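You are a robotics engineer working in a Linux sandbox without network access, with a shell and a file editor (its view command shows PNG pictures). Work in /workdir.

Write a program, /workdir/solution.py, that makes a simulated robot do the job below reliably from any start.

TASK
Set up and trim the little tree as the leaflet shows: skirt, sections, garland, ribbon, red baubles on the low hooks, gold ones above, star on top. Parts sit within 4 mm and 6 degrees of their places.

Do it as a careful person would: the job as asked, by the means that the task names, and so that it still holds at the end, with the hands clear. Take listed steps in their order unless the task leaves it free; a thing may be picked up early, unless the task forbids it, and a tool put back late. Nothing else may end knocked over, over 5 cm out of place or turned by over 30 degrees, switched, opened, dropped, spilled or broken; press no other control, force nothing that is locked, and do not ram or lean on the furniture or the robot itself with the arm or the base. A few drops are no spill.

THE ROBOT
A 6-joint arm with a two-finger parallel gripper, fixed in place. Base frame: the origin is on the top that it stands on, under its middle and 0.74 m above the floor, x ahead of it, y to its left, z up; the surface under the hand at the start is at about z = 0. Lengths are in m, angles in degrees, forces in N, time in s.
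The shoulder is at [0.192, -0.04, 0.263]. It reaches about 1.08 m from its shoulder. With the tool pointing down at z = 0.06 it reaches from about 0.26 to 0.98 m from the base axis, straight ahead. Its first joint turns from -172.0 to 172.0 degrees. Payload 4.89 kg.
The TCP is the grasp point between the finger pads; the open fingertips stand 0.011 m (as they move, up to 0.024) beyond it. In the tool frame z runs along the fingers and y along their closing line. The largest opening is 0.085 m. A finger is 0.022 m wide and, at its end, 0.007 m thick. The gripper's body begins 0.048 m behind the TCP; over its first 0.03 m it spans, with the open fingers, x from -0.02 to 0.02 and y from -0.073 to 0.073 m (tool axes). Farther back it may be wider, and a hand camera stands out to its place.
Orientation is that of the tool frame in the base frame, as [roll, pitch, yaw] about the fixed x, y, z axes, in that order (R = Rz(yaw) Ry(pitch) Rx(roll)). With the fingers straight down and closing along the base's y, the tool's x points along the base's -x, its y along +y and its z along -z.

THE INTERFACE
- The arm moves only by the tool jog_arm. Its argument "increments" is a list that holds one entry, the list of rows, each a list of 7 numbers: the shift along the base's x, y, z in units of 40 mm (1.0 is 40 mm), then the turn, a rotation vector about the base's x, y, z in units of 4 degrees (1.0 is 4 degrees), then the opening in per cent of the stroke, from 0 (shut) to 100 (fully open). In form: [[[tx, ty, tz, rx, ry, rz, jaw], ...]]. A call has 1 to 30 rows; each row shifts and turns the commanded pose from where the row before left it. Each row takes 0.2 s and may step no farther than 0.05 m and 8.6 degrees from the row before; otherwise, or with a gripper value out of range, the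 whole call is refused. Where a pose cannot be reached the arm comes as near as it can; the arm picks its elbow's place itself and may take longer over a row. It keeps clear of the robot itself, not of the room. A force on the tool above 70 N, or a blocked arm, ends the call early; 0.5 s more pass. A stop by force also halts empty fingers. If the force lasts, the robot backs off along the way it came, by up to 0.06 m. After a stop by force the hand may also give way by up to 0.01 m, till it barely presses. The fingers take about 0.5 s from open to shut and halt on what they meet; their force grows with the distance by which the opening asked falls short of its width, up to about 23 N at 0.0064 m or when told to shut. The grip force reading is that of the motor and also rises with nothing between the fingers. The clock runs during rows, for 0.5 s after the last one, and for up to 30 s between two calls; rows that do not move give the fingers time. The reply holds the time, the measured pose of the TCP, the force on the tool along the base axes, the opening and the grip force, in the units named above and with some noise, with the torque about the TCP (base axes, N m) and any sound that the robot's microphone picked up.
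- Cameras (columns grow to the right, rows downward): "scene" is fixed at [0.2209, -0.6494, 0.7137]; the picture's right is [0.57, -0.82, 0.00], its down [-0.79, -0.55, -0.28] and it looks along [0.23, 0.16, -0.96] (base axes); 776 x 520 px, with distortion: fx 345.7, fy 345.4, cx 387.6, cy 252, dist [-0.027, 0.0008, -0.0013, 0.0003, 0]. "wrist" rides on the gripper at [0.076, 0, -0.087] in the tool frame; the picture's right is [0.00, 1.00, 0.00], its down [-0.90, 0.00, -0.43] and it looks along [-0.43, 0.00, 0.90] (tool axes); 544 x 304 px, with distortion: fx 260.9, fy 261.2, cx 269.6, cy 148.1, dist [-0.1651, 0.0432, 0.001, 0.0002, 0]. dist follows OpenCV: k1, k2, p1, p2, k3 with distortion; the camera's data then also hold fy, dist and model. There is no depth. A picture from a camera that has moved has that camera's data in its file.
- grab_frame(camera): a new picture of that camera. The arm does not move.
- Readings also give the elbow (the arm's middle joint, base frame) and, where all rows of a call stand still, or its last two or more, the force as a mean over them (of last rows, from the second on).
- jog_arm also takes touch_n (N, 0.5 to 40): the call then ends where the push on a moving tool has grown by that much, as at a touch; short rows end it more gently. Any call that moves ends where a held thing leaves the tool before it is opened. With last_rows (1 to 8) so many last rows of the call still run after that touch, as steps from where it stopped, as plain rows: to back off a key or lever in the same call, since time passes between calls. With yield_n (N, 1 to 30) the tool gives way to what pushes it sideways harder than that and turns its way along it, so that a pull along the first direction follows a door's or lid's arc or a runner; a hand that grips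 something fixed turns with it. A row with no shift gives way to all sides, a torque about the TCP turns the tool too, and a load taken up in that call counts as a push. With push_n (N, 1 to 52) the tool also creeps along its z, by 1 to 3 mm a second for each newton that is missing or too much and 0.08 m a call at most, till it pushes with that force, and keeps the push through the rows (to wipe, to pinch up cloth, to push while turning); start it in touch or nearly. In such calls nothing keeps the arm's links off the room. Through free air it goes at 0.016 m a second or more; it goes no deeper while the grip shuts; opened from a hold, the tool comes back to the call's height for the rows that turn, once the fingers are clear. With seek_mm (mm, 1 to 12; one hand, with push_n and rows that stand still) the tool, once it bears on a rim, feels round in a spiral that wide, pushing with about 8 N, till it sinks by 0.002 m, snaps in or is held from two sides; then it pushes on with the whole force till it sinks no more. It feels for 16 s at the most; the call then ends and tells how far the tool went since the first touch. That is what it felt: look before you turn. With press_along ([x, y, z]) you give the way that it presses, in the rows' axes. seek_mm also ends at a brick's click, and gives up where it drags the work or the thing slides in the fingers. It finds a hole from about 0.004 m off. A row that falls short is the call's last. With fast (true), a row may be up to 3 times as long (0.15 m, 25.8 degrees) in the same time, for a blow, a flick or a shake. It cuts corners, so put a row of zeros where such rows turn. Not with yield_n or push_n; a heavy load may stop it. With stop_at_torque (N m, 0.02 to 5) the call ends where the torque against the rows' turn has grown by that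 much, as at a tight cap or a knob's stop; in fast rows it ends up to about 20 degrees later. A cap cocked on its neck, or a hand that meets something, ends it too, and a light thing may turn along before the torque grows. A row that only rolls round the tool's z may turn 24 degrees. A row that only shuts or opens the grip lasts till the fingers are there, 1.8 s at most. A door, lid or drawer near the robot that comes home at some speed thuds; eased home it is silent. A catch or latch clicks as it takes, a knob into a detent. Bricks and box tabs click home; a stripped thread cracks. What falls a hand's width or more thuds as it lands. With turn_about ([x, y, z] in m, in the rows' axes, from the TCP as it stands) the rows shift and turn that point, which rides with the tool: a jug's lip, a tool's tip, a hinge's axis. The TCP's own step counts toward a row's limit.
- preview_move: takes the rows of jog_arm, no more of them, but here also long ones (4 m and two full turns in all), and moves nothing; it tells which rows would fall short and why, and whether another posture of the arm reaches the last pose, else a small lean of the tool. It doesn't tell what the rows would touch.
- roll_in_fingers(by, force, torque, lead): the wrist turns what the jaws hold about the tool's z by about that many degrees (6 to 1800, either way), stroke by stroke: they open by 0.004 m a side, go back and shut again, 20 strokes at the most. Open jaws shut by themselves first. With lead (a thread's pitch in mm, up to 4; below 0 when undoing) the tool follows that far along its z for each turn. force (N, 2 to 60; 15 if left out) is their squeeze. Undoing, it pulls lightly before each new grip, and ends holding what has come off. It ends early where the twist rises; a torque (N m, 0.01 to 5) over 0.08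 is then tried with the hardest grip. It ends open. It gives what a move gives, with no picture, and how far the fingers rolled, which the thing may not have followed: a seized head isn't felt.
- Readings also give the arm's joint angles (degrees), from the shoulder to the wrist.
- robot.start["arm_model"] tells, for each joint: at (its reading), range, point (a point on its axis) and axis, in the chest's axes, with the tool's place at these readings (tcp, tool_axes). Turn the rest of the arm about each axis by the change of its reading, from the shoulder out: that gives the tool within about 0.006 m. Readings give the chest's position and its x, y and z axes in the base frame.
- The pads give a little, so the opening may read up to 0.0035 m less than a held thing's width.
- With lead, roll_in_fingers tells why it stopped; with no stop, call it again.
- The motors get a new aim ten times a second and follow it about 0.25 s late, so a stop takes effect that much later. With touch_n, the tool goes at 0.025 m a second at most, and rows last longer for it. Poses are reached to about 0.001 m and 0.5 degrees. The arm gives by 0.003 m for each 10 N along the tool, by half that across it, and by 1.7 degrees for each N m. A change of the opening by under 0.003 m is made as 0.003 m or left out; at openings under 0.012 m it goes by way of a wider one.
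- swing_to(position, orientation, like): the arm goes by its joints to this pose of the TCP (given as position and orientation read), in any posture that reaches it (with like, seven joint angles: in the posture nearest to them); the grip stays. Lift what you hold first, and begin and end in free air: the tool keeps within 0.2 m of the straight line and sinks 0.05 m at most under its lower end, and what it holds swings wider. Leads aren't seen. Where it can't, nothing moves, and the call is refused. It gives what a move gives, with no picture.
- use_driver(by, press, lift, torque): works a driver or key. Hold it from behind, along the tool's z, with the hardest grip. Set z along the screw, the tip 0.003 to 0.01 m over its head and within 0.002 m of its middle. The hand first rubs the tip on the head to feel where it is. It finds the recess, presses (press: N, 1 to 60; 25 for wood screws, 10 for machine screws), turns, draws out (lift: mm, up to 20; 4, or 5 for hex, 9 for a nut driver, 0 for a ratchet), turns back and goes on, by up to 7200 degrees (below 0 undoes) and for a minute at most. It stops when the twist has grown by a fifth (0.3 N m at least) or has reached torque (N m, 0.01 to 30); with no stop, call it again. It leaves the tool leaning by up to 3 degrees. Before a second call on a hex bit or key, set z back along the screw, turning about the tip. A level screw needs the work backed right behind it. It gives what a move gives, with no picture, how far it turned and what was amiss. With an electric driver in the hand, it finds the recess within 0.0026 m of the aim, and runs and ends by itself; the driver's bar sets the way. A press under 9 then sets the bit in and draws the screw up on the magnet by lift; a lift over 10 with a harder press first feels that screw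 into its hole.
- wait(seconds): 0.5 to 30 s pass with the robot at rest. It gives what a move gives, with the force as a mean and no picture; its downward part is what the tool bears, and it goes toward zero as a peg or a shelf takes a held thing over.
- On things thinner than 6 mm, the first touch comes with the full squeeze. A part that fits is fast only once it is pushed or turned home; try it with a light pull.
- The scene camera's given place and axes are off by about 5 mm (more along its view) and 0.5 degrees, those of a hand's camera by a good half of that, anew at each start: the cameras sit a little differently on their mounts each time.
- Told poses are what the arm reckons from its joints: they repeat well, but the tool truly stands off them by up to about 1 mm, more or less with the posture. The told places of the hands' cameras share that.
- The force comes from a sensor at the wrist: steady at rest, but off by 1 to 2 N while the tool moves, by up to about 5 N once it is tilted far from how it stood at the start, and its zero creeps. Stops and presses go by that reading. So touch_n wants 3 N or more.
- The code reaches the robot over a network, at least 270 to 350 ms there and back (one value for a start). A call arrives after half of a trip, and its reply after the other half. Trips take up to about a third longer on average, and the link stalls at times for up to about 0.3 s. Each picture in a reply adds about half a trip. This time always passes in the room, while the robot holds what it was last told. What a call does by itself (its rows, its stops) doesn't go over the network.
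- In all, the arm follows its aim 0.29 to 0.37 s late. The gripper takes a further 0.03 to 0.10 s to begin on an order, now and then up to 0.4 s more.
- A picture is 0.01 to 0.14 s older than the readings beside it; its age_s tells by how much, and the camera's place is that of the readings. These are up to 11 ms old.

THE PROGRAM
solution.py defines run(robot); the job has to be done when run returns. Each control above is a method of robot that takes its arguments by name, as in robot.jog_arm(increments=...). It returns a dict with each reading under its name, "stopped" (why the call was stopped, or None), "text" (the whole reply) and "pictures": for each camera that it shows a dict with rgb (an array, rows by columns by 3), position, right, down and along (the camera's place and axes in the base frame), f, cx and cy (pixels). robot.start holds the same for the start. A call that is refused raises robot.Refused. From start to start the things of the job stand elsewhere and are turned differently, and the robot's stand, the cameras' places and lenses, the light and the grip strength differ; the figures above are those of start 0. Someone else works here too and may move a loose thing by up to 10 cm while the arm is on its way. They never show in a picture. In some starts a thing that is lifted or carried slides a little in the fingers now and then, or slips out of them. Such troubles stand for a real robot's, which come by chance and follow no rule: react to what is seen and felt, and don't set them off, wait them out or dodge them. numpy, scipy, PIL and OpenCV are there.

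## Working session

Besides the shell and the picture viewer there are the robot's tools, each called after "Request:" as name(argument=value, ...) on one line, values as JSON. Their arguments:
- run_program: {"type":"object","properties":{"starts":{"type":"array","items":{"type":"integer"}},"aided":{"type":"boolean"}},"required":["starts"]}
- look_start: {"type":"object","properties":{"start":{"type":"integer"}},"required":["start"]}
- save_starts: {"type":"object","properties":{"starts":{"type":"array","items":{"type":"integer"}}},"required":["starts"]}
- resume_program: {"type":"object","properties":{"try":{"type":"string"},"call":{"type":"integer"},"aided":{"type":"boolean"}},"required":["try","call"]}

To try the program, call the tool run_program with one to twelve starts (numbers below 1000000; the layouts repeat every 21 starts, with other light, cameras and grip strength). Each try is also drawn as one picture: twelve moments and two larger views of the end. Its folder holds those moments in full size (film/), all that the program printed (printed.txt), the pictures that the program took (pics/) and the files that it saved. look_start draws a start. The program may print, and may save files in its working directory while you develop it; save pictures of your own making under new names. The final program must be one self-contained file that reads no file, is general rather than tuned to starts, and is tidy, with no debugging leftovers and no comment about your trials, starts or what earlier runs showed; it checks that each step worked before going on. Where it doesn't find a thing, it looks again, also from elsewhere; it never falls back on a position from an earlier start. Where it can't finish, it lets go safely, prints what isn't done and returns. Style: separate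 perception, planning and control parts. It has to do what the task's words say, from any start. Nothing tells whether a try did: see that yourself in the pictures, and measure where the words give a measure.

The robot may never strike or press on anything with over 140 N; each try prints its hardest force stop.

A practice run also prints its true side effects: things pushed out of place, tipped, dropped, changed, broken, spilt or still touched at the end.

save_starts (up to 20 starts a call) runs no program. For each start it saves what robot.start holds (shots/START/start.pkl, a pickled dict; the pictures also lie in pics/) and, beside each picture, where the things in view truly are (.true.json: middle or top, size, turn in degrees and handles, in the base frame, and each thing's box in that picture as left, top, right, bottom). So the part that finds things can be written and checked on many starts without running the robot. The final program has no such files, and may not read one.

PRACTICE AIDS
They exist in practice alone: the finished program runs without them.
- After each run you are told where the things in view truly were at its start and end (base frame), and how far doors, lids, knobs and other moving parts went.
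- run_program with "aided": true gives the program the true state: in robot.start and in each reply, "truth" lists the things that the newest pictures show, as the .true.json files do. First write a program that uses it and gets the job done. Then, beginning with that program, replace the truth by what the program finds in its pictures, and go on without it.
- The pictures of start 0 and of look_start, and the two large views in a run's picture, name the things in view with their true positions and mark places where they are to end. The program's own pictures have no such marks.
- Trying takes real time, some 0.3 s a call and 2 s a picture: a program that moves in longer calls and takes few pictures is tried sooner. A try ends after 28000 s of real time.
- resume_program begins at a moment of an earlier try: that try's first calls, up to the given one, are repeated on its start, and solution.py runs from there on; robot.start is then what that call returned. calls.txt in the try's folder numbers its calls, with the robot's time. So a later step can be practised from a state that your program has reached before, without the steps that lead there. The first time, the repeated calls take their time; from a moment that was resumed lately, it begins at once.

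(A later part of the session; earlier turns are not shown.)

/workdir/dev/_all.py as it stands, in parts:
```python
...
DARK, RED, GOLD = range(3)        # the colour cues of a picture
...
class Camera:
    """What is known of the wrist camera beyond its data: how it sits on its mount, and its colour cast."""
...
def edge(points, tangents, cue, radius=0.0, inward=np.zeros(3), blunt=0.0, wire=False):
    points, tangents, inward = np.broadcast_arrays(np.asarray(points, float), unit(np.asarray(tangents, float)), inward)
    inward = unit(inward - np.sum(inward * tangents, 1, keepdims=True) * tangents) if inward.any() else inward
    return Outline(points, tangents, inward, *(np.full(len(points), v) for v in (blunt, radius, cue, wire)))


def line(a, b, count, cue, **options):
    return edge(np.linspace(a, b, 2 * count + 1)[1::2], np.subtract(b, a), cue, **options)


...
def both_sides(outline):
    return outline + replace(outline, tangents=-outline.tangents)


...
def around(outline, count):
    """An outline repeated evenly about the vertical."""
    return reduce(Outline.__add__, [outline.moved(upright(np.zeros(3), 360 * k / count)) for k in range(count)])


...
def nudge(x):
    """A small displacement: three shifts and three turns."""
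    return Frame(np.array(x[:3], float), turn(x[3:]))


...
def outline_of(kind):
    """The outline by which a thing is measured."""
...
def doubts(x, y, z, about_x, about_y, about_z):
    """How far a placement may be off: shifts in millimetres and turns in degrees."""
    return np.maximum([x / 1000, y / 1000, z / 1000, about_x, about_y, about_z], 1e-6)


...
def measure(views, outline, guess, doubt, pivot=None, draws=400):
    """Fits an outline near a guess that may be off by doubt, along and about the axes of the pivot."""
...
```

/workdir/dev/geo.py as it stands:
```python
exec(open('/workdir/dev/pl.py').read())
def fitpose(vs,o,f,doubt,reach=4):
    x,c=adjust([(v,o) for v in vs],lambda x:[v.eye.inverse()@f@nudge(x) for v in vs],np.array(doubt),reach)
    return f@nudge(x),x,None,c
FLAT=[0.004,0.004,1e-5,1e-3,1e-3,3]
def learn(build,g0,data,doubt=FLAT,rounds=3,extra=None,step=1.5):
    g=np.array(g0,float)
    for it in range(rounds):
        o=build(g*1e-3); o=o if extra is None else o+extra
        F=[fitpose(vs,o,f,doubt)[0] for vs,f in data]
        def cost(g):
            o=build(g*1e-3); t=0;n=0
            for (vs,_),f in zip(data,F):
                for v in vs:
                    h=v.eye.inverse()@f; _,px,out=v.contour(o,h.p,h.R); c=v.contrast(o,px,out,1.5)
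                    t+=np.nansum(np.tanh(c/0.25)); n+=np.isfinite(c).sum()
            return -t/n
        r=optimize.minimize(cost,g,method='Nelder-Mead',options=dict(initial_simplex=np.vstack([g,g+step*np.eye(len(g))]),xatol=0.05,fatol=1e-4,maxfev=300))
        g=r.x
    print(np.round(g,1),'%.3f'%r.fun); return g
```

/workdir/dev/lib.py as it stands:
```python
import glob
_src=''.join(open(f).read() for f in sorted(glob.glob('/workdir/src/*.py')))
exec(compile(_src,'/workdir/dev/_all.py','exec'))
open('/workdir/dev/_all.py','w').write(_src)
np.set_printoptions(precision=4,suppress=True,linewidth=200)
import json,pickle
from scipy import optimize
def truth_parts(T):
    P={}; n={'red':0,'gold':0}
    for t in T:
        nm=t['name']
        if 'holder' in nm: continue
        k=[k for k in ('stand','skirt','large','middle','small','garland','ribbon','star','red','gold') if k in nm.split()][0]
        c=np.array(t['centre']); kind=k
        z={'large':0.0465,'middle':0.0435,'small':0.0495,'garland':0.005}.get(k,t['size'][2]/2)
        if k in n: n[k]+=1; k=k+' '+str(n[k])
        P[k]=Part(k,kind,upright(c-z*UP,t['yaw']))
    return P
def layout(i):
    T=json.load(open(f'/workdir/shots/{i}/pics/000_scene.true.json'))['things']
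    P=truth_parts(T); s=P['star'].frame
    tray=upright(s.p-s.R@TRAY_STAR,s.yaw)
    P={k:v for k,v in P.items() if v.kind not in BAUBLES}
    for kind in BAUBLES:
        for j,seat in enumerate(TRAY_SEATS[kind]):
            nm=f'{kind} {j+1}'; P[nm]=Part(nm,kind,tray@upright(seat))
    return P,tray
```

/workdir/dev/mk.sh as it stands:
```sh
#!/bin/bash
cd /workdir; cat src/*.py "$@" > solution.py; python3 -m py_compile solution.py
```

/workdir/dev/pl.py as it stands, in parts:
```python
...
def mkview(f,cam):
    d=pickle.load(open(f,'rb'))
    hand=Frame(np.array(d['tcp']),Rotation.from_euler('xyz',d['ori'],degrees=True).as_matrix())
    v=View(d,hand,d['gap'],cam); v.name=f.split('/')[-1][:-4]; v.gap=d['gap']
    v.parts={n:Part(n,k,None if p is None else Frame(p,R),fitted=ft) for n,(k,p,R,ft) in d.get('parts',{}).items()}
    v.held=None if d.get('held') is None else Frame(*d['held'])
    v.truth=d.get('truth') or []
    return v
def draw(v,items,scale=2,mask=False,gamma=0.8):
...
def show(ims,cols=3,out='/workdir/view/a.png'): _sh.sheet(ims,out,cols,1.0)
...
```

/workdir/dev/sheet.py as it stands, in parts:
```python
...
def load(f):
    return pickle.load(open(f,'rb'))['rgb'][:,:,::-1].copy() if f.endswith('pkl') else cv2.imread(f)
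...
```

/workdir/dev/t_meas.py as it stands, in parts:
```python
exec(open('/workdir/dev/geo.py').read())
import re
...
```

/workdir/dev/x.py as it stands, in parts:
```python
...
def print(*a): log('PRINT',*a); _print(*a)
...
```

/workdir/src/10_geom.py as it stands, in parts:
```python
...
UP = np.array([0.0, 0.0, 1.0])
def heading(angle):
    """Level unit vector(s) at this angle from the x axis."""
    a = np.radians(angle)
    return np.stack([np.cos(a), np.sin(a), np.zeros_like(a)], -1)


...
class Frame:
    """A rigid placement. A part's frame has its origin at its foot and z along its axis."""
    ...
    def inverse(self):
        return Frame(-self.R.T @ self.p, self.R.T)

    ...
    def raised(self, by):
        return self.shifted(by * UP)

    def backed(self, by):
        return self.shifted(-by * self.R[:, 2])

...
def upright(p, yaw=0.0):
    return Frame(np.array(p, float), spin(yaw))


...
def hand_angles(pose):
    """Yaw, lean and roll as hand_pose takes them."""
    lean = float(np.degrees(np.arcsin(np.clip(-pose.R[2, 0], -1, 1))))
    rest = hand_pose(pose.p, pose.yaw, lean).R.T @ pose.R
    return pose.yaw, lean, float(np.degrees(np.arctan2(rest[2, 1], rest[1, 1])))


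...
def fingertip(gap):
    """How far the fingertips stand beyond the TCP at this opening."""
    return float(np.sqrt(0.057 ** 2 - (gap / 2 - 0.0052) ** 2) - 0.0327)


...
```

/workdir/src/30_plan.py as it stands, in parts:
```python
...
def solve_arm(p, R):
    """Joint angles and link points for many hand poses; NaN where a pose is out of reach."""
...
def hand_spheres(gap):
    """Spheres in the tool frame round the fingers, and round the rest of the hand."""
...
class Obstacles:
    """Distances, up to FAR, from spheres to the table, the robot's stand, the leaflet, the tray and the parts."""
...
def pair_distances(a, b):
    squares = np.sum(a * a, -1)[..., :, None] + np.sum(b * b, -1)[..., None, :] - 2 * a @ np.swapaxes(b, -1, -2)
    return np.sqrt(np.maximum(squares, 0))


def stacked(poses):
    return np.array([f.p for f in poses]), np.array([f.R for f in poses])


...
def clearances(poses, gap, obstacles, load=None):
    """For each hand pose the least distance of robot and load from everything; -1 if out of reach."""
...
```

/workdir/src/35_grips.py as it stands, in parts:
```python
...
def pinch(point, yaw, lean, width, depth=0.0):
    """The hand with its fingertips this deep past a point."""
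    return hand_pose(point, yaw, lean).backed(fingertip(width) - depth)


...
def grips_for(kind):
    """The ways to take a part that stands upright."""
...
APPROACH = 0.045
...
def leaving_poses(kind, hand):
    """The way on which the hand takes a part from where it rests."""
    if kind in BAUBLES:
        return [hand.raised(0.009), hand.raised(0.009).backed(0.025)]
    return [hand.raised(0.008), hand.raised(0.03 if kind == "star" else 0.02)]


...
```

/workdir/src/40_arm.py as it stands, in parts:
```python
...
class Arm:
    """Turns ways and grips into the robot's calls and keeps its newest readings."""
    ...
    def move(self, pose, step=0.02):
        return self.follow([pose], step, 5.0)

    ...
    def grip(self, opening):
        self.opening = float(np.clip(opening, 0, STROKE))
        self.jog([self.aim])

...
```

```bash
cd /workdir && c(){ sed -e 's/  */ /g' | cut -c1-175; }; for s in 0 3; do grep -A13 "== middle" runs/015_start$s/log.txt | c; done; grep -A12 "== large" runs/015_start14/log.txt | c;  grep -A14 "== star" runs/015_start13/log.txt | c; tail -12 runs/015_start19/log.txt | c
```

```text
== middle section t 196.9 cpu 26
 # p025_middle_stack_locate t 200.5 hand [ 0.375 -0.274 0.184] [ -4. -20. -0.]
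 fix middle OK 0.76/48 [ 0.4183 -0.2776 0. ] yaw 1.0 tilt 0.0 err -1 -1 -0 y0 tilt 0/0 
 grip middle section [-120. -0. 0.] world [-119. -0. 0.]
 # p026_middle_stack_take t 212.8 hand [ 0.417 -0.277 0.118] [-119. -0. 0.]
 fix middle OK 0.73/36 [ 0.4183 -0.2778 0. ] yaw 1.0 tilt 0.0 err -1 -1 -0 y-0 tilt 0/0 
 jog {'touch_n': 5} t 218.9 [0.4181, -0.2781, 0.0752] left [ 0.2 0.3 -1.1] F [0.5, 0.5, -0.2] gap 0.0428 None
 # p027_middle_take_gauge t 223.0 hand [ 0.418 -0.277 0.095] [-119. 0. -0.]
 fix middle OK 0.74/33 [ 0.4173 -0.2771 0.0207] yaw 0.8 tilt 0.8 err -1 -1 1 y-0 tilt 1/0 change [-0.8 0.1 0.3] [ 0.7 0.1 -0.3]
 # p028_middle_bring_gauge t 228.5 hand [ 0.369 -0.496 0.256] [-169. -1. 0.]
 fix middle OK 0.58/32 [ 0.3662 -0.496 0.1823] yaw -49.3 tilt 1.8 err -2 0 2 y-0 tilt 2/1 change [-1. -1.3 0.7] [-1.3 0.9 0.1]
 jog {'touch_n': 6} t 236.2 [0.3684, -0.496, 0.2194] left [ 0.2 -0. -7.5] F [0.0, 0.4, 0.3] gap 0.0187 stopped in row 22: the force on the tool changed by as much as was ask
 # p029_middle_build_stack t 242.7 hand [ 0.412 -0.488 0.312] [-170. -20. 0.]
 fix middle OK 0.68/36 [ 0.3684 -0.4965 0.1447] yaw -50.0 tilt 0.0 err -1 -0 0 y0 tilt 0/0 
== middle section t 205.7 cpu 25
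 # p025_middle_stack_locate t 209.9 hand [ 0.47 -0.293 0.184] [-145. -20. -0.]
 fix middle OK 0.85/36 [ 0.4341 -0.3178 0. ] yaw 1.6 tilt 0.0 err 1 1 -0 y1 tilt 0/0 
 grip middle section [90. -0. 0.] world [92. 0. 0.]
 # p026_middle_stack_take t 216.9 hand [ 0.434 -0.318 0.12 ] [92. 0. 0.]
 fix middle OK 0.86/41 [ 0.4341 -0.3179 0. ] yaw 1.5 tilt 0.0 err 1 1 -0 y0 tilt 0/0 
 jog {'touch_n': 5} t 222.9 [0.4344, -0.3185, 0.0746] left [-0.3 0.6 -0.5] F [-0.6, -0.4, 0.3] gap 0.0432 None
 # p027_middle_take_gauge t 227.0 hand [ 0.434 -0.319 0.094] [92. -0. 0.]
 fix middle OK 0.62/39 [ 0.4343 -0.3172 0.0199] yaw 1.6 tilt 1.2 err 0 1 0 y1 tilt 1/0 change [ 0.2 1.1 -0.3] [ 0.9 -0.1 0.1]
 # p028_middle_bring_gauge t 231.7 hand [ 0.282 -0.55 0.256] [140. 1. 0.]
 fix middle OK 0.74/39 [ 0.2819 -0.5502 0.1826] yaw 49.7 tilt 0.3 err 2 1 1 y-0 tilt 0/1 change [ 0.2 -0.2 0.5] [-0.2 0.1 -0.3]
 jog {'touch_n': 6} t 239.7 [0.2811, -0.5497, 0.2191] left [ 0.4 -0. -6.5] F [0.4, -0.6, 0.4] gap 0.0189 stopped in row 23: the force on the tool changed by as much as was ask
 # p029_middle_build_stack t 246.6 hand [ 0.316 -0.577 0.311] [140. -20. -0.]
 fix middle OK 0.89/48 [ 0.2823 -0.5501 0.1447] yaw 50.2 tilt 0.2 err 2 -0 0 y0 tilt 0/0 
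== large section t 111.2 cpu 22
 # p015_large_stack_locate t 115.6 hand [ 0.366 -0.871 0.216] [-124. -20. -0.]
 fix large OK 0.85/24 [ 0.3404 -0.9059 0. ] yaw 7.2 tilt 0.0 err -1 1 -0 y1 tilt 0/0 
 grip large section [75. 15. -0.] world [82. 15. -0.]
 # p016_large_stack_take t 123.7 hand [ 0.343 -0.888 0.126] [82. 15. 0.]
 fix large OK 0.83/36 [ 0.3421 -0.9066 0. ] yaw 6.5 tilt 0.0 err 1 0 -0 y1 tilt 0/0 
 jog {'touch_n': 5} t 129.8 [0.343, -0.8997, 0.0823] left [ 0. -0.7 -0.1] F [-1.3, -0.4, -0.1] gap 0.0437 None
 # p017_large_take_gauge t 133.4 hand [ 0.342 -0.9 0.102] [82. 15. -0.]
 fix large OK 0.87/24 [ 0.3417 -0.9067 0.0202] yaw 6.5 tilt 0.4 err 1 2 1 y0 tilt 0/0 change [-0.2 -0.4 0.6] [-0.1 0.1 -0.2]
 # p018_large_bring_gauge t 138.3 hand [ 0.288 -0.509 0.189] [85. 15. 0.]
 fix large OK 0.89/24 [ 0.2876 -0.5146 0.108 ] yaw 9.7 tilt 0.8 err 1 1 2 y-0 tilt 1/1 change [0.2 0.8 0.2] [ 0.8 -0.2 0.2]
 jog {'touch_n': 6} t 143.1 [0.2877, -0.5087, 0.1739] left [ 0.4 -0.5 -28.1] F [-0.3, 0.6, -1.7] gap 0.0189 stopped in row 8: the force on the tool changed by as much as was a
PRINT Trouble: the large section does not slide home.
== star t 704.8 cpu 46
 # p090_star_stack_locate t 710.3 hand [ 0.159 -0.259 0.152] [ -2. -20. 0.]
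 fix tray OK 0.60/168 [ 0.2013 -0.2627 0. ] yaw 73.6 tilt 0.0 
 grip star [ 90. -65. -0.] world [164. -65. 0.]
 # p091_star_stack_take t 721.0 hand [ 0.286 -0.188 0.05 ] [163. -65. 0.]
 fix star OK 0.50/50 [ 0.228 -0.1686 0.01 ] yaw 73.2 tilt 0.0 err 1 -1 0 y-1 tilt 0/0 
 jog {'touch_n': 5} t 727.4 [0.2466, -0.175, 0.0313] left [-0.3 0.9 0.1] F [2.3, -1.2, 1.0] gap 0.028 None
 # p092_star_take_gauge t 731.2 hand [ 0.247 -0.175 0.062] [163. -65. 0.]
 fix star OK 0.48/32 [ 0.2274 -0.1693 0.0404] yaw 76.6 tilt 1.1 err 1 0 0 y-1 tilt 1/0 change [-0.2 0.9 0.1] [ 0.6 -0.8 3.3]
 # p093_star_bring_gauge t 736.3 hand [ 0.295 -0.513 0.349] [126. -64. 1.]
 fix star OK 0.50/31 [ 0.2828 -0.4976 0.3268] yaw 42.1 tilt 0.3 err 1 -0 -0 y0 tilt 0/1 change [ 0.1 -0.4 -0.7] [-0.3 0.4 2. ]
 jog {'touch_n': 6} t 744.1 [0.2932, -0.5133, 0.316] left [ 0.6 -0.2 -5.8] F [1.3, 0.5, 2.2] gap 0.0181 stopped in row 21: the force on the tool changed by as much as was ask
 # p094_star_build_stack t 751.6 hand [ 0.307 -0.534 0.377] [124. -20. -0.]
 fix star !!NO 0.03/42 [ 0.2823 -0.4971 0.294 ] yaw 39.9 tilt 0.0 err 6 248 325 y3 tilt 0/94 
END t 751.6 cpu 47
 # p040_red_hang_locate t 323.5 hand [ 0.221 -0.252 0.152] [-130. -20. 1.]
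 fix tray OK 0.63/166 [ 0.193 -0.2851 0. ] yaw 92.0 tilt 0.0 
 grip red bauble 1 [90. 26. -0.] world [-178. 26. 0.]
 # p041_red_hang_take t 331.5 hand [ 0.191 -0.378 0.077] [-178. 26. -0.]
 fix red OK 0.62/65 [ 0.2202 -0.3765 0.0058] yaw 90.5 tilt 2.4 err 1 -0 -0 y-2 tilt 2/0 
 jog {'touch_n': 5} t 337.7 [0.2108, -0.3767, 0.0357] left [0. 0.4 0.4] F [-0.5, 0.1, 1.8] gap 0.0347 None
 # p042_red_take_gauge t 342.9 hand [ 0.2 -0.377 0.066] [-179. 28. 1.]
 !! MOVED star topper [ 0.189 -0.188 0.049] [ 0.19 -0.193 0.049] 92.0 0
 fix red OK 0.48/41 [ 0.2087 -0.3755 0.0373] yaw 89.3 tilt 7.1 err 3 -1 -1 y-3 tilt 7/7 change [1.3 0.6 1.7] [ 4. -7.3 -1.2]
PRINT Trouble: there is no clear way.
PRINT Giving up: there is no clear way.
END t 342.9 cpu 32
```

```bash
cd /workdir && cat > dev/tr.py <<'EOF'
# truth history: prints changes of every thing between pictures
import pickle,glob,sys,numpy as np
for run in sys.argv[1:]:
    last={}
    for f in sorted(glob.glob(run+'/p*.pkl')):
        d=pickle.load(open(f,'rb')); out=[]
        for t in d['truth']:
            n=t['name']
            if 'bauble' in n and 'holder' not in n: continue
            if d['carried'] and d['carried'].split()[0] in n: last.pop(n,None); continue
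            v=np.array([*t['centre'],t['yaw'],t.get('tilt',0)]); o=last.get(n); last[n]=v
            if o is not None and (np.abs(v-o)[:3].max()>0.0015 or abs((v[3]-o[3]+180)%360-180)>1.5): out.append('%s %s y%+.0f t%.0f'%(n.split()[0][:6],np.round(1000*(v-o)[:3]).astype(int),v[3]-o[3],v[4]))
        if out: print(run[-8:],f.split('/')[-1][:-4],np.round(d['ori']),'; '.join(out))
EOF
python3 dev/tr.py runs/015_start{0,3,2,13} | cut -c1-200; python3 dev/sheet.py runs/015_start19/p04[12]*.pkl -c 2 -s 1.4 -g 0.8
```

```text
5_start0 p034_ribbon_build_stack [180. -20. 158.] middle [0 1 0] y-8 t0
5_start0 p050_red_take_gauge [-178.   33. -159.] star [ 2 -4  0] y+0 t0
5_start0 p070_gold_build_hang [-174.   26.   42.] middle [ 0 -1  0] y-2 t0; wired [0 0 0] y-2 t1
5_start0 p082_gold_build_hang [177.  26. 130.] little [ 1 -2  2] y+0 t2; large [ 3 -4  1] y+0 t2; small [ 2 -2  2] y-1 t2; wired [ 3 -4  1] y+0 t2; middle [ 3 -5  2] y+0 t2; wired [ 3 -5  2] y+0 t3; l
5_start0 p083_gold_hang_locate [180. -20.  10.] little [ 4 -7 -2] y+1 t0; large [ 2 -5 -1] y+0 t0; small [ 3 -8 -2] y+0 t0; wired [ 2 -5 -1] y+0 t0; middle [ 2 -5 -2] y+0 t0; wired [ 1 -4 -2] y+0 t2; 
5_start3 p034_ribbon_build_stack [-180.  -20. -102.] middle [0 0 0] y-8 t0
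5_start3 p054_red_take_gauge [-180.   27.   14.] star [ 1 -3  0] y-1 t0; bauble [ 1 -3  0] y-1 t0
5_start3 p068_gold_build_hang [180.  26.  50.] small [-5 -3  0] y+0 t2; middle [-3 -2  0] y+0 t2; wired [-3 -3  1] y+0 t2
5_start3 p069_gold_build_hang [180.  25.  50.] small [5 3 0] y+0 t0; middle [3 1 0] y+0 t0; wired [ 3  2 -1] y+0 t1
5_start3 p088_gold_take_gauge [180.  42. -15.] star [-3 -4  0] y+1 t0; bauble [ 0 -2  0] y+1 t0
5_start2 p038_ribbon_build_stack [-180.  -20.  -97.] large [ 0 -1  0] y+2 t0; wired [1 0 0] y+2 t0; middle [ 0 -1  0] y+6 t0
5_start2 p053_red_bring_gauge [-178.   26.  170.] large [0 0 0] y-2 t0
5_start2 p072_gold_build_hang [-175.  -28.  168.] small [0 0 0] y-2 t0; middle [ 0 -1  0] y-3 t0; wired [0 0 0] y-3 t1
5_start2 p090_gold_take_gauge [180.  41. -30.] star [-2 -2  0] y+0 t0
_start13 p054_red_take_gauge [-180.   48.   25.] star [ 0 -4  0] y+1 t0
_start13 p086_gold_take_gauge [-180.   42.  -47.] star [-4  0  0] y+1 t0
_start13 p094_star_build_stack [180. -20. 124.] small [-1  0  0] y+7 t0
```

View /workdir/view/a.png

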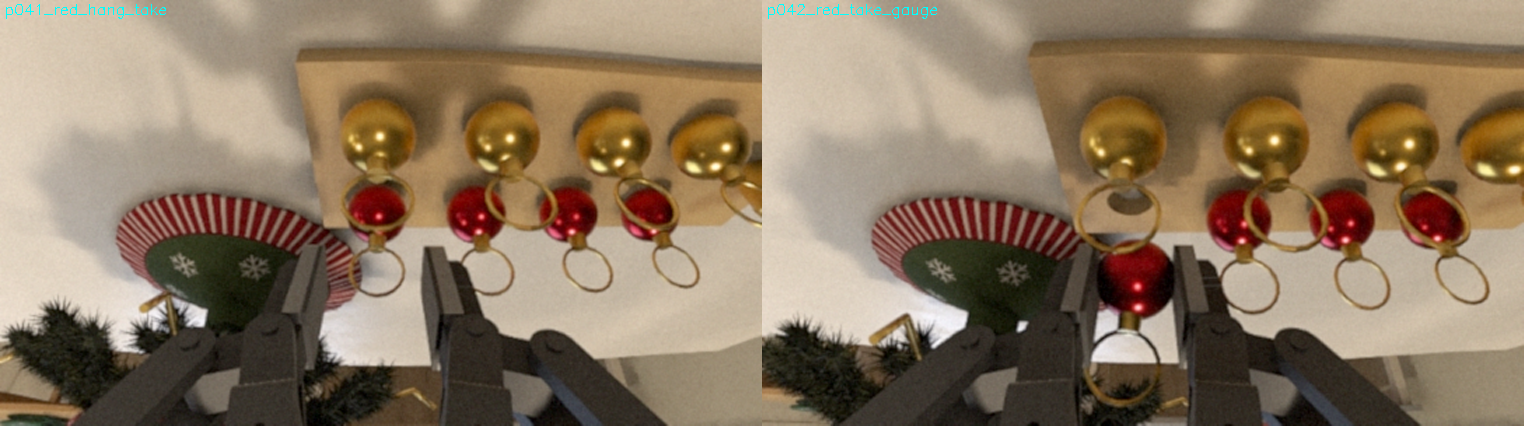

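```bash
cd /workdir && tail -9 runs/015_start13/calls.txt; tail -4 runs/015_start14/calls.txt; cat > dev/e7.py <<'EOF'
import pickle
def run(robot):
    arm=Arm(robot); n=[0]
    def snap(tag):
        r=robot.grab_frame(camera='wrist'); n[0]+=1; pickle.dump(r['pictures']['wrist'],open(f'p{n[0]:03d}_{tag}.pkl','wb'))
        print(tag,arm.reading['position'],arm.reading['wrist_force'],arm.gap,[(t['centre'],t['yaw'],t['tilt']) for t in r['truth'] if 'star' in t['name']])
    snap('seated'); arm.grip(0.026); snap('open')
    for k in range(4): arm.move(arm.aim.backed(0.006),0.004); snap('back')
EOF
dev/mk.sh dev/e7.py
```

```text
366 736.3 s jog_arm
367 736.6 s grab_frame
368 739.0 s jog_arm
369 744.1 s jog_arm
370 745.5 s jog_arm
371 748.2 s jog_arm
372 748.6 s preview_move
373 751.6 s jog_arm
374 751.9 s grab_frame
66 138.3 s jog_arm
67 138.7 s grab_frame
68 140.7 s jog_arm
69 143.1 s jog_arm
```

Request:
resume_program(try="015_start13", call=369, aided=true)

```text
start 13: the program ran to its end; ended at 757 s after 11 calls; force stops 0; side effects: none; picture: runs/016_start13/film.png
truly, at the start (base frame, m): little tree stand middle [0.281, -0.496, 0.047], turned 66.0 degrees; mini red bauble middle [0.196, -0.348, 0.034], turned 72.0 degrees; mini red bauble middle [0.21, -0.304, 0.034], turned 72.0 degrees; large tree section middle [0.37, -0.919, 0.047], turned 87.0 degrees; mini red bauble middle [0.224, -0.26, 0.034], turned 72.0 degrees; mini red bauble middle [0.238, -0.216, 0.034], turned 72.0 degrees; small tree section middle [0.459, -0.058, 0.05], turned 104.0 degrees; mini gold bauble middle [0.152, -0.334, 0.034], turned 72.0 degrees; mini gold bauble middle [0.166, -0.29, 0.034], turned 72.0 degrees; wired bead garland middle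 [0.23, -0.681, 0.005], turned 81.0 degrees; mini gold bauble middle [0.18, -0.246, 0.034], turned 72.0 degrees; mini gold bauble middle [0.194, -0.202, 0.034], turned 72.0 degrees; middle tree section middle [0.431, -0.29, 0.044], turned 90.0 degrees; wired ribbon hoop middle [0.202, -0.036, 0.009], turned 65.0 degrees; star topper middle [0.231, -0.161, 0.049], turned 72.0 degrees; little tree skirt middle [0.435, -0.675, 0.022], turned 90.0 degrees
truly, at the end (base frame, m): mini red bauble middle [0.373, -0.418, 0.051], turned 129.0 degrees; large tree section middle [0.282, -0.496, 0.117], turned 130.0 degrees; mini red bauble middle [0.204, -0.405, 0.051], turned -140.0 degrees; small tree section middle [0.282, -0.496, 0.262], turned 108.0 degrees; mini gold bauble middle [0.209, -0.559, 0.125], turned -49.0 degrees; mini gold bauble middle [0.219, -0.424, 0.125], turned -139.0 degrees; wired bead garland middle [0.282, -0.496, 0.11], turned 91.0 degrees; mini gold bauble middle [0.344, -0.568, 0.125], turned 40.0 degrees; mini gold bauble middle [0.354, -0.434, 0.125], turned 125.0 degrees; middle tree section middle [0.282, -0.496, 0.188], turned 131.0 degrees; wired ribbon hoop middle [0.282, -0.497, 0.184], turned 73.0 degrees; star topper middle [0.281, -0.496, 0.333], turned 42.0 degrees; little tree skirt middle [0.282, -0.496, 0.023], turned 85.0 degrees; bauble holder middle [0.2, -0.262, 0.014], turned 74.0 degrees
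seated [0.2935, -0.5133, 0.3161] [1.3, 0.5, 2.2] 0.0181 [([0.281, -0.496, 0.333], 40.0, 1)]
open [0.2932, -0.514, 0.316] [1.3, 0.8, 1.5] 0.026 [([0.278, -0.499, 0.333], 38.0, 2)]
back [0.2967, -0.5181, 0.3185] [1.6, 0.5, 0.8] 0.026 [([0.28, -0.502, 0.334], 41.0, 2)]
back [0.2993, -0.5228, 0.3204] [0.4, 0.2, 0.8] 0.026 [([0.282, -0.506, 0.336], 44.0, 4)]
back [0.3027, -0.5267, 0.3235] [1.0, 0.4, 0.4] 0.026 [([0.286, -0.51, 0.339], 46.0, 5)]
back [0.3056, -0.5315, 0.3261] [0.8, 0.7, 0.6] 0.026 [([0.281, -0.496, 0.333], 42.0, 0)]
```

```bash
cd /workdir && cat > dev/t.py <<'EOF'
exec(open('/workdir/dev/lib.py').read())
leaf=upright([0.11,-0.76,0])
for i in (13,19,4,2,9,10,16):
    P,tray=layout(i); s=P['star']; ob=Obstacles([],tray,leaf); print(i,s.frame.p,s.frame.yaw)
    o=[]
    for g in grips_for('star'):
        h=s.frame@g.hand; poses=[h.backed(APPROACH),h]+leaving_poses('star',h)
        q,_=solve_arm(*stacked(poses)); r=clearances(poses,g.opening,ob)
        o.append('%.0f/%.0f:%s(q3 %.0f)'%(*hand_angles(g.hand)[:2],'X' if r.min()<-0.5 else int(1000*r.min()),q[:,2].max()))
    print('  ',' '.join(o))
EOF
python3 dev/t.py; cat dev/t_prev.py | head -40
```

```text
13 [ 0.231 -0.161  0.01 ] 72.0
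   0/-0:X(q3 167) 180/-0:X(q3 167) 0/15:X(q3 171) 180/15:X(q3 160) 0/30:X(q3 171) 180/30:-9(q3 152) 0/45:X(q3 167) 180/45:-16(q3 143) -0/-15:X(q3 160) 180/-15:X(q3 171) 0/-30:-9(q3 152) 180/-30:X(q3 171) -0/-45:-16(q3 143) 180/-45:X(q3 167) 0/-60:-11(q3 134) 180/-60:X(q3 162) 90/-65:2(q3 122) -90/-65:X(q3 nan) 90/-75:-4(q3 116) -90/-75:X(q3 nan)
19 [ 0.189 -0.188  0.01 ] 92.0
   0/-0:X(q3 169) 180/-0:X(q3 169) 0/15:X(q3 nan) 180/15:X(q3 157) 0/30:X(q3 nan) 180/30:X(q3 147) 0/45:X(q3 nan) 180/45:X(q3 136) -0/-15:-21(q3 157) 180/-15:X(q3 nan) 0/-30:-14(q3 147) 180/-30:X(q3 nan) -0/-45:-3(q3 136) 180/-45:X(q3 nan) 0/-60:3(q3 126) 180/-60:X(q3 nan) 90/-65:2(q3 133) -90/-65:X(q3 161) 90/-75:-4(q3 127) -90/-75:X(q3 156)
4 [ 0.237 -0.177  0.01 ] 68.0
   0/-0:X(q3 165) 180/-0:X(q3 165) 0/15:X(q3 168) 180/15:X(q3 158) 0/30:X(q3 168) 180/30:-5(q3 150) 0/45:X(q3 164) 180/45:-8(q3 142) -0/-15:X(q3 158) 180/-15:X(q3 168) 0/-30:-5(q3 150) 180/-30:X(q3 168) -0/-45:-8(q3 142) 180/-45:X(q3 164) 0/-60:-3(q3 133) 180/-60:X(q3 159) 90/-65:2(q3 119) -90/-65:X(q3 nan) 90/-75:-4(q3 113) -90/-75:X(q3 nan)
2 [ 0.194 -0.195  0.01 ] 89.0
   0/-0:X(q3 167) 180/-0:X(q3 167) 0/15:X(q3 nan) 180/15:X(q3 156) 0/30:X(q3 178) 180/30:X(q3 146) 0/45:X(q3 168) 180/45:X(q3 135) -0/-15:-16(q3 156) 180/-15:X(q3 nan) 0/-30:-9(q3 146) 180/-30:X(q3 178) -0/-45:1(q3 135) 180/-45:X(q3 168) 0/-60:7(q3 126) 180/-60:X(q3 160) 90/-65:2(q3 130) -90/-65:X(q3 163) 90/-75:-4(q3 124) -90/-75:X(q3 158)
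9 [ 0.167 -0.175  0.01 ] 96.00000000000001
   0/-0:X(q3 173) 180/-0:X(q3 173) 0/15:X(q3 177) 180/15:X(q3 161) 0/30:X(q3 nan) 180/30:X(q3 149) 0/45:X(q3 nan) 180/45:X(q3 139) -0/-15:X(q3 161) 180/-15:X(q3 177) 0/-30:-22(q3 149) 180/-30:X(q3 nan) -0/-45:-19(q3 139) 180/-45:X(q3 nan) 0/-60:-15(q3 129) 180/-60:X(q3 nan) 90/-65:2(q3 138) -90/-65:X(q3 159) 90/-75:-4(q3 132) -90/-75:X(q3 154)
10 [ 0.219 -0.166  0.01 ] 92.0
   0/-0:X(q3 168) 180/-0:X(q3 168) 0/15:X(q3 nan) 180/15:X(q3 158) 0/30:X(q3 nan) 180/30:X(q3 148) 0/45:X(q3 171) 180/45:X(q3 138) -0/-15:-2(q3 158) 180/-15:X(q3 nan) 0/-30:-6(q3 148) 180/-30:X(q3 nan) -0/-45:3(q3 138) 180/-45:X(q3 171) 0/-60:7(q3 128) 180/-60:X(q3 163) 90/-65:2(q3 129) -90/-65:X(q3 168) 90/-75:-4(q3 123) -90/-75:X(q3 162)
16 [ 0.189 -0.176  0.01 ] 107.0
   0/-0:X(q3 171) 180/-0:X(q3 171) 0/15:X(q3 nan) 180/15:X(q3 158) 0/30:X(q3 nan) 180/30:X(q3 147) 0/45:X(q3 nan) 180/45:X(q3 136) -0/-15:X(q3 158) 180/-15:X(q3 nan) 0/-30:-8(q3 147) 180/-30:X(q3 nan) -0/-45:-4(q3 136) 180/-45:X(q3 nan) 0/-60:3(q3 126) 180/-60:X(q3 nan) 90/-65:-1(q3 139) -90/-65:-73(q3 154) 90/-75:-4(q3 133) -90/-75:-65(q3 149)
exec(open('/workdir/dev/lib.py').read())
S=pickle.load(open('runs/008_start1/prev.pkl','rb'))
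def seg(a,b,n=15): return a[:,None]+(b-a)[:,None]*np.linspace(0,1,n)[None,:,None]
def feats(p,R):
    q,(wrist,link,side,elbow)=solve_arm(p,R); z=R[:,:,2]
    knee=wrist-0.1*link; S0=np.broadcast_to(SHOULDER,p.shape)
    fore=unit(knee-0.127*side-elbow)
    caps={'base':(seg(S0-0.1*UP,S0+0.02*UP),0.06),'sh':(seg(S0+0.038*side,S0+0.158*side),0.06),'up':(seg(S0+0.138*side,S0+0.138*side+(elbow-S0)*0.4/0.425),0.05),
      'fore':(seg(elbow+0.007*side+0.01*fore,elbow+0.007*side+0.39*fore),0.038),
      'w1':(seg(knee-0.147*side,knee-0.007*side),0.04),'w2':(seg(knee-0.02*link,knee+0.1*link),0.04),'w2b':(seg(wrist-0.02*z,wrist+0.06*z),0.04)}
    tips,body=hand_spheres(0.036); H=placed_spheres(np.vstack([tips,body]),p,R)
    out={}
    for a in ('w1','w2','w2b'):
        for b in ('base','sh','up'):
            out[a+'-'+b]=pair_distances(caps[a][0],caps[b][0]).min((1,2))-caps[a][1]-caps[b][1]
    for b in ('base','sh','up','fore','w1'):
        out['hand-'+b]=(pair_distances(H[...,:3],caps[b][0])-H[...,3:]).min((1,2))-caps[b][1]
    ob=Obstacles([]); 
    def plate(X):
        d=np.abs(X-[0.015,-0.04,0.083])-[0.135,0.17,0.017]; return np.linalg.norm(np.maximum(d,0),axis=-1)+np.minimum(d.max(-1),0)
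    out['hand-plate']=(plate(H[...,:3])-H[...,3]).min(1)
    for a in ('w1','w2','w2b'): out[a+'-plate']=plate(caps[a][0]).min(1)-0.04
    return q,out
p=np.array([s[0] for s in S]); R=np.array([s[1] for s in S]); ok=np.array(['every' in s[3] for s in S])
q,F=feats(p,R)
for k,v in F.items():
    print(k,'min ok',np.sort(v[ok])[:5].round(3))
thr={k:np.sort(v[ok])[0] for k,v in F.items()}
M=np.array([F[k]-thr[k] for k in F]); names=list(F)
un=(~ok)&(M.min(0)>=0)
print('unexplained',un.sum(),'of',(~ok).sum())
for k in F: print(k,((~ok)&(F[k]<thr[k])).sum(), 'only', ((~ok)&(F[k]<thr[k])&((M<0).sum(0)==1)).sum())
for i in np.where(un)[0]:
    j=np.argsort([F[k][i] for k in F])[:3]
    print(p[i].round(3),np.round(hand_angles(Frame(p[i],R[i]))),q[i].round(),[(names[a],round(F[names[a]][i],3)) for a in j],S[i][3][17:110])
g=hand_pose([0.2216,-0.2795,0.0772],178,33); G=[g.backed(-t) for t in (0,0.006,0.02,0.05)]
q,F=feats(np.array([f.p for f in G]),np.array([f.R for f in G])); print(q); print({k:v.round(3) for k,v in F.items()})
```

```bash
cd /workdir && cat > dev/t.py <<'EOF'
exec(open('/workdir/dev/lib.py').read())
# star surface points
pts=[]
for k in range(5):
    a=np.radians(72*k); tip=np.array([0.03*np.sin(a),0,0.048+0.03*np.cos(a)])
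    for b in (a+np.pi/5,a-np.pi/5):
        c=np.array([0.0143*np.sin(b),0,0.048+0.0143*np.cos(b)])
        for s in (-1,1):
            m=np.array([0,0.006*s,0.048])
            for u in np.linspace(0,1,12):
                for v in np.linspace(0,1-u,6): pts.append(u*tip+v*c+(1-u-v)*m)
pts=np.array(pts)
def own(h,gap):
    S=np.vstack(hand_spheres(gap)); c=h(S[:,:3]); return (pair_distances(c,pts)-S[:,3:]).min()
def mk(yaw,lean): return pinch((0.006+0.011*abs(np.sin(np.radians(lean))))*UP,yaw,lean,0.018)
for lean in (15,30,45,55,65):
    print(lean,[int(1000*min(own(mk(a,lean),0.018),own(mk(a,lean),0.034),own(mk(a,lean).backed(0.01),0.034))) for a in (0,10,15,20,25,30,40)])
leaf=upright([0.11,-0.76,0])
for i in range(20):
    P,tray=layout(i); s=P['star']; ob=Obstacles([],tray,leaf); o=[]
    for yaw0 in (0,180):
      for a in (0,-12,12,-20,20):
        for lean in (15,30,38,45,55,65,-15,-30,-38,-45,-55,-65):
            if abs(a)>15 and abs(lean)<50: continue
            h=s.frame@mk(yaw0+a,lean); poses=[h.backed(APPROACH),h]+leaving_poses('star',h)
            o.append((round(1000*clearances(poses,0.034,ob).min(),1),yaw0+a,lean))
    print(i,s.frame.p[:2],round(s.frame.yaw),sorted(o,reverse=True)[:4])
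EOF
python3 dev/t.py | sed 's/np.float64//g'
```

```text
15 [3, 3, 2, 0, -1, -2, -3]
30 [5, 3, 2, 1, 0, -1, -5]
45 [6, 3, 1, 0, -2, -4, -4]
55 [6, 5, 3, 2, 1, 1, -1]
65 [7, 5, 4, 3, 2, 1, 0]
0 [ 0.161 -0.264] 110 [((7.6), 192, 45), ((7.6), 192, 38), ((7.6), 192, 30), ((7.6), 180, 45)]
1 [ 0.239 -0.138] 88 [((7.6), 12, -30), ((7.6), 12, -38), ((7.6), 12, -45), ((7.6), 0, -30)]
2 [ 0.194 -0.195] 89 [((7.6), 12, -45), ((7.4), 20, -55), ((7.4), 12, -55), ((7.4), 0, -55)]
3 [ 0.189 -0.201] 105 [((7.6), 192, 45), ((7.6), 192, 38), ((7.6), 12, -38), ((7.6), 12, -45)]
4 [ 0.237 -0.177] 68 [((7.6), 12, -45), ((7.4), 20, -55), ((7.4), 12, -55), ((7.4), -12, 55)]
5 [ 0.217 -0.187] 98 [((7.6), 12, -30), ((7.6), 12, -38), ((7.6), 12, -45), ((7.6), 0, -30)]
6 [ 0.195 -0.249] 83 [((7.6), 168, 30), ((7.6), 12, -30), ((7.6), 12, -38), ((7.6), 12, -45)]
7 [ 0.173 -0.196] 74 [((-9.8), 20, -65), ((-9.8), 12, -65), ((-10.5), 20, -55), ((-10.5), 12, -55)]
8 [ 0.193 -0.205] 66 [((7.4), -20, 55), ((6.6), 20, -65), ((6.5), 20, -55), ((5.7), 160, -55)]
9 [ 0.167 -0.175] 96 [((-9.8), 20, -65), ((-10.5), 20, -55), ((-11.5), 12, -65), ((-12.3), 12, -55)]
10 [ 0.219 -0.166] 92 [((7.6), 12, -30), ((7.6), 12, -38), ((7.6), 12, -45), ((7.4), 20, -55)]
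11 [ 0.209 -0.261] 94 [((7.6), 12, -30), ((7.6), 12, -38), ((7.6), 12, -45), ((7.6), 0, -30)]
12 [ 0.182 -0.202] 62 [((7.4), -20, 55), ((2.7), 160, -55), ((-4.9), 20, -65), ((-5.7), 20, -55)]
13 [ 0.231 -0.161] 72 [((7.4), 20, -55), ((7.4), -20, 55), ((7.0), 20, -65), ((7.0), 12, -65)]
14 [ 0.244 -0.211] 88 [((7.6), 168, 45), ((7.6), 168, 38), ((7.6), 168, 30), ((7.6), 12, -30)]
15 [ 0.205 -0.181] 80 [((7.4), 20, -55), ((7.0), 20, -65), ((5.0), 12, -65), ((2.1), 12, -55)]
16 [ 0.189 -0.176] 107 [((7.4), 20, -55), ((7.4), 12, -55), ((7.0), 20, -65), ((7.0), 12, -65)]
17 [ 0.207 -0.245] 98 [((7.6), 192, 30), ((7.6), 12, -30), ((7.6), 12, -38), ((7.6), 12, -45)]
18 [ 0.094 -0.25 ] 111 [((7.6), 192, 45), ((7.6), 192, 38), ((7.6), 192, 30), ((7.6), 180, 45)]
19 [ 0.189 -0.188] 92 [((7.4), 20, -55), ((7.0), 20, -65), ((6.5), 12, -65), ((6.1), 12, -55)]
```

```bash
cd /workdir && cat > dev/t2.py <<'EOF'
src=open('/workdir/dev/t.py').read(); exec(src[:src.index('def mk')])
def own(h,gap):
    L=h.inverse()(pts); tip=fingertip(gap); g=gap/2
    q=np.column_stack([np.abs(L[:,0])-0.011,np.abs(np.abs(L[:,1])-g-0.0035)-0.0035,np.abs(L[:,2]-tip+0.019)-0.019])
    d=np.linalg.norm(np.maximum(q,0),axis=1)+np.minimum(q.max(1),0)
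    S=np.vstack(hand_spheres(gap)); c=h(S[:,:3])
    return min(d.min(),(pair_distances(c,pts)-S[:,3:]).min()+0.001)
def mk(yaw,lean,z=0.003,depth=0.003): return pinch((z+0.011*abs(np.sin(np.radians(lean)))+depth*np.cos(np.radians(lean)))*UP,yaw,lean,0.018,depth)
for op in (0.026,0.034):
  print('opening',op)
  for lean in (45,55,60,65,70):
    print(lean,[round(1000*min(own(mk(a,lean).backed(b),g) for b in (0,0.01,0.02) for g in (0.018,0.022,op)),1) for a in (12,20,25,30,35,40,50,60,70,90)])
leaf=upright([0.11,-0.76,0])
for i in (7,9,12,8):
    P,tray=layout(i); s=P['star']; ob=Obstacles([],tray,leaf); o=[]
    for a in (20,25,30,35,40,50,-20,-30,-40):
        b=[]
        for yaw0 in (0,180):
          for lean in (45,55,60,65,70,-45,-55,-60,-65,-70):
            h=s.frame@mk(yaw0+a,lean); poses=[h.backed(APPROACH),h]+leaving_poses('star',h)
            b.append((round(1000*float(clearances(poses,0.03,ob).min()),1),yaw0+a,lean))
        o.append(max(b))
    print(i,o)
EOF
python3 dev/t2.py | sed 's/np.float64//g'
```

```text
opening 0.026
45 [(3.1), (0.3), (-1.2), (-2.0), (-3.0), (-2.8), (-3.5), (-3.5), (-3.4), (-2.7)]
55 [(4.5), (3.0), (1.5), (0.2), (-1.1), (-2.3), (-3.5), (-3.5), (-3.4), (-2.4)]
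60 [(4.5), (3.0), (1.5), (0.2), (-1.1), (-2.3), (-3.5), (-3.5), (-3.4), (-2.4)]
65 [(4.7), (3.0), (1.5), (0.2), (-1.1), (-2.3), (-3.5), (-3.5), (-3.4), (-2.4)]
70 [(4.7), (3.0), (1.5), (0.2), (-1.1), (-2.3), (-3.5), (-3.3), (-3.4), (-2.2)]
opening 0.034
45 [(3.1), (0.3), (-1.2), (-2.0), (-3.0), (-2.8), (-3.5), (-3.5), (-3.3), (-2.1)]
55 [(4.5), (3.0), (1.5), (0.2), (-1.1), (-2.3), (-3.5), (-3.5), (-3.1), (-2.0)]
60 [(4.5), (3.0), (1.5), (0.2), (-1.1), (-2.3), (-3.5), (-3.5), (-3.1), (-1.8)]
65 [(4.7), (3.0), (1.5), (0.2), (-1.1), (-2.3), (-3.5), (-3.5), (-3.1), (-1.6)]
70 [(4.7), (3.0), (1.5), (0.2), (-1.1), (-2.3), (-3.5), (-3.3), (-3.0), (-1.3)]
7 [(-6.1, 20, -70), (-6.1, 25, -70), (-6.1, 30, -70), (-6.1, 35, -70), (-5.6, 40, -70), (-3.0, 50, -70), (-17.5, -20, -70), (-15.0, 150, -65), (-0.2, -40, 55)]
9 [(-6.8, 20, -70), (-6.1, 25, -70), (-6.1, 30, -70), (-6.0, 35, -70), (-5.1, 40, -60), (-3.2, 230, 45), (-18.8, -20, -70), (-24.8, -30, -70), (-28.2, -40, -70)]
12 [(-3.4, 20, -55), (-2.1, 25, -70), (-1.4, 30, -65), (-0.6, 35, -70), (0.4, 40, -70), (3.1, 50, -70), (4.2, -20, 55), (4.3, 150, -45), (4.3, 140, -45)]
8 [(4.3, 20, -45), (4.3, 25, -45), (4.3, 30, -45), (4.3, 35, -45), (4.3, 40, -45), (4.3, 230, 45), (4.2, 160, -55), (4.3, 150, -45), (4.3, 140, -45)]
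```

```bash
cd /workdir && cat >> dev/pl.py <<'EOF'
def load(f):
    d=pickle.load(open(f,'rb')); v=mkview(f,Camera(Frame(*d['mount']),d['white'])); v.carried=d['carried']; v.tray=d['tray'] and Frame(*d['tray']); v.run=f.split('/')[-2]; return v
def loads(runs,pat): return [load(f) for f in sorted(glob.glob(f'/workdir/runs/{runs}/p*{pat}.pkl'))]
ZC={'large':0.0465,'middle':0.0435,'small':0.0495,'garland':0.005,'red':0.028,'gold':0.028,'skirt':0.022,'ribbon':0.009,'star':0.039,'stand':0.047}
def true_of(v,kind,near=None):
    T=[t for t in v.truth if kind in t['name'].split()]
    if near is not None: T.sort(key=lambda t:np.linalg.norm(t['centre']-near))
    if not T: return None,None
    return upright(np.array(T[0]['centre'])-ZC[kind]*UP,T[0]['yaw']),T[0]
EOF
cat > dev/t.py <<'EOF'
exec(open('/workdir/dev/pl.py').read())
ims=[]
for run in ('014_start1','015_start13'):
    for v in loads(run,'_small_stack_*')[-2:]+loads(run,'_small_*gauge'):
        f,_=true_of(v,'small'); fx=measure([v],outline_of('small'),f,doubts(2,2,0,0,0,2)); im=draw(v,[(outline_of('small'),fx.frame)],1.5)
        ims.append(im[:,220:600])
show(ims,4)
EOF
python3 dev/t.py
```

```text
(no output)
```

View /workdir/view/a.png

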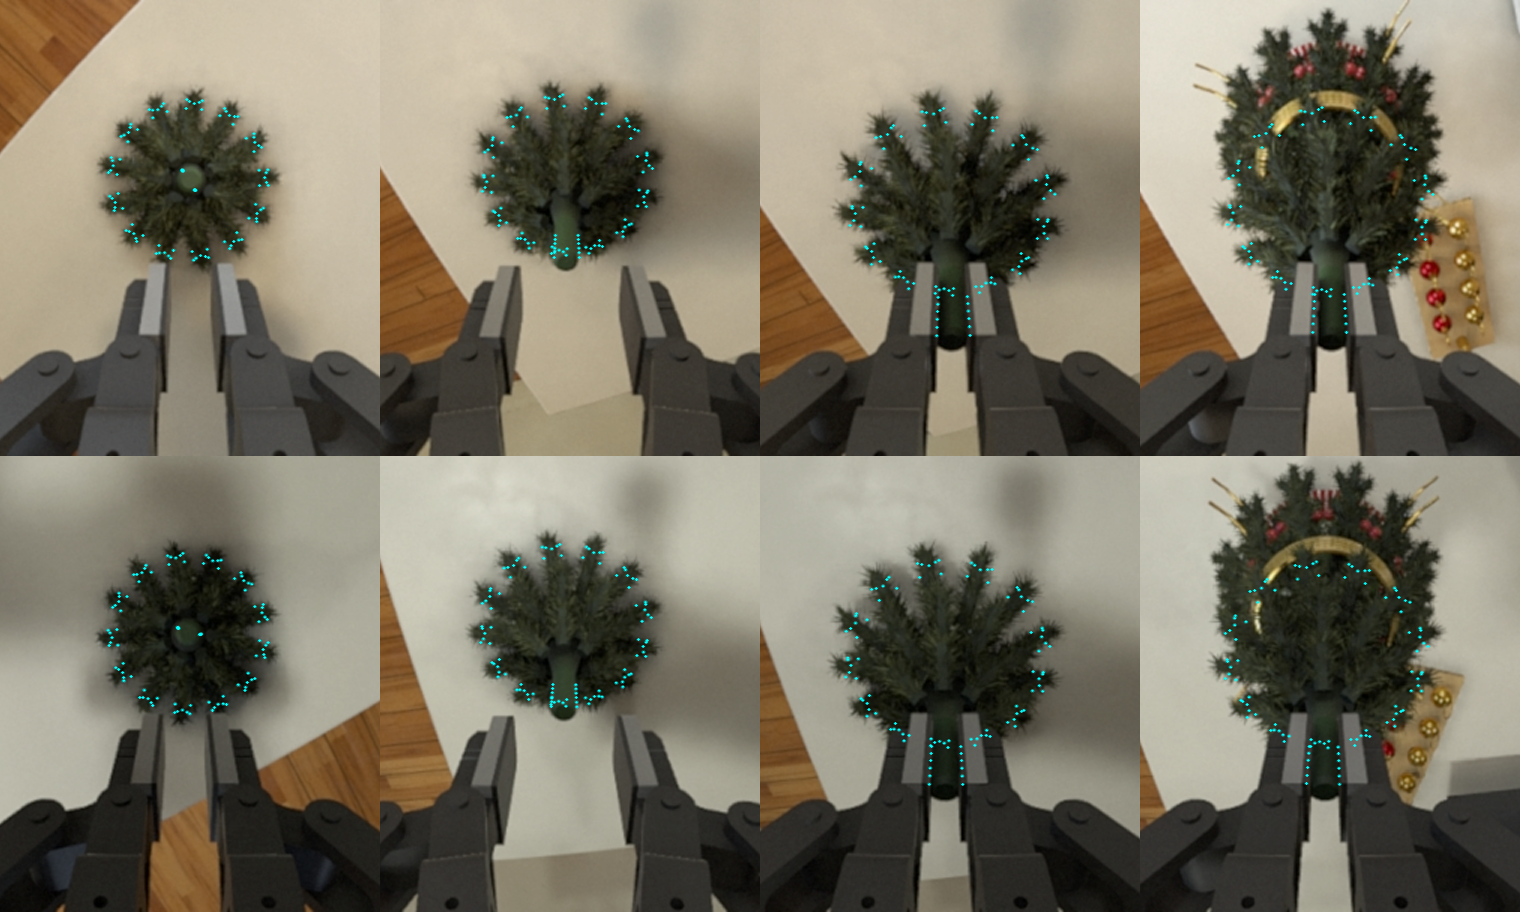

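```bash
cd /workdir && cat > dev/t.py <<'EOF'
exec(open('/workdir/dev/geo.py').read())
data=[]
for run in ('014_start1','015_start13','015_start0','015_start2','015_start3','015_start19'):
    for v in loads(run,'_small_stack_*')[-2:]+loads(run,'_small_take_gauge')+loads(run,'003_survey*'):
        f,_=true_of(v,'small'); data.append(([v],f.raised(-0.0005)))
def build(g):
    tip=np.array([g[0],0,g[1]]); a=np.array([g[3],0,g[4]])
    b=edge([tip],heading(np.array([55.0,90,125])),DARK,g[2])+both_sides(line(tip,a,3,DARK,radius=g[5]))
    return around(b,13)
def old(g): return outline_of('small')
for g0 in ([58,9,5,48,12,6],[61,8,3.5,52,11,5]):
    g=learn(build,g0,data,rounds=2)
    for o in (build(g*1e-3),):
        R=[measure(vs,o,f@nudge([0.002,-0.001,0,0,0,1]),doubts(2,2,0,0,0,2)) for vs,f in data]
        print(np.round([r.share for r in R],2).reshape(-1,4).T); print(np.round([1000*np.linalg.norm((r.frame.p-f.p)[:2]) for r,(_,f) in zip(R,data)],1).reshape(-1,4).T)
EOF
time python3 dev/t.py
```

```text
[53.9  8.7  6.2 53.5  8.5  4.4] -0.430
[[0.46 0.4  0.35 0.46 0.49 0.46]
 [0.33 0.46 0.35 0.42 0.38 0.4 ]
 [0.38 0.43 0.39 0.45 0.46 0.44]
 [0.55 0.63 0.6  0.66 0.61 0.64]]
[[0.9 0.7 0.6 0.6 1.9 1.8]
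 [1.1 1.1 0.9 0.8 1.  1.9]
 [0.5 0.3 1.3 0.6 1.5 1. ]
 [3.4 3.1 3.4 4.3 3.9 2.3]]
[53.5 10.9  6.  53.  10.6  4.4] -0.433
[[0.45 0.39 0.35 0.46 0.5  0.46]
 [0.34 0.46 0.34 0.38 0.38 0.38]
 [0.4  0.41 0.37 0.43 0.46 0.47]
 [0.55 0.64 0.6  0.66 0.61 0.64]]
[[0.9 0.8 0.6 0.6 1.8 1.8]
 [1.8 1.  1.  0.8 0.6 2. ]
 [1.4 0.5 0.9 0.3 1.3 1.8]
 [4.2 3.9 2.8 5.3 4.7 2.7]]
real	0m4.735s
user	0m4.868s
sys	0m0.056s
```

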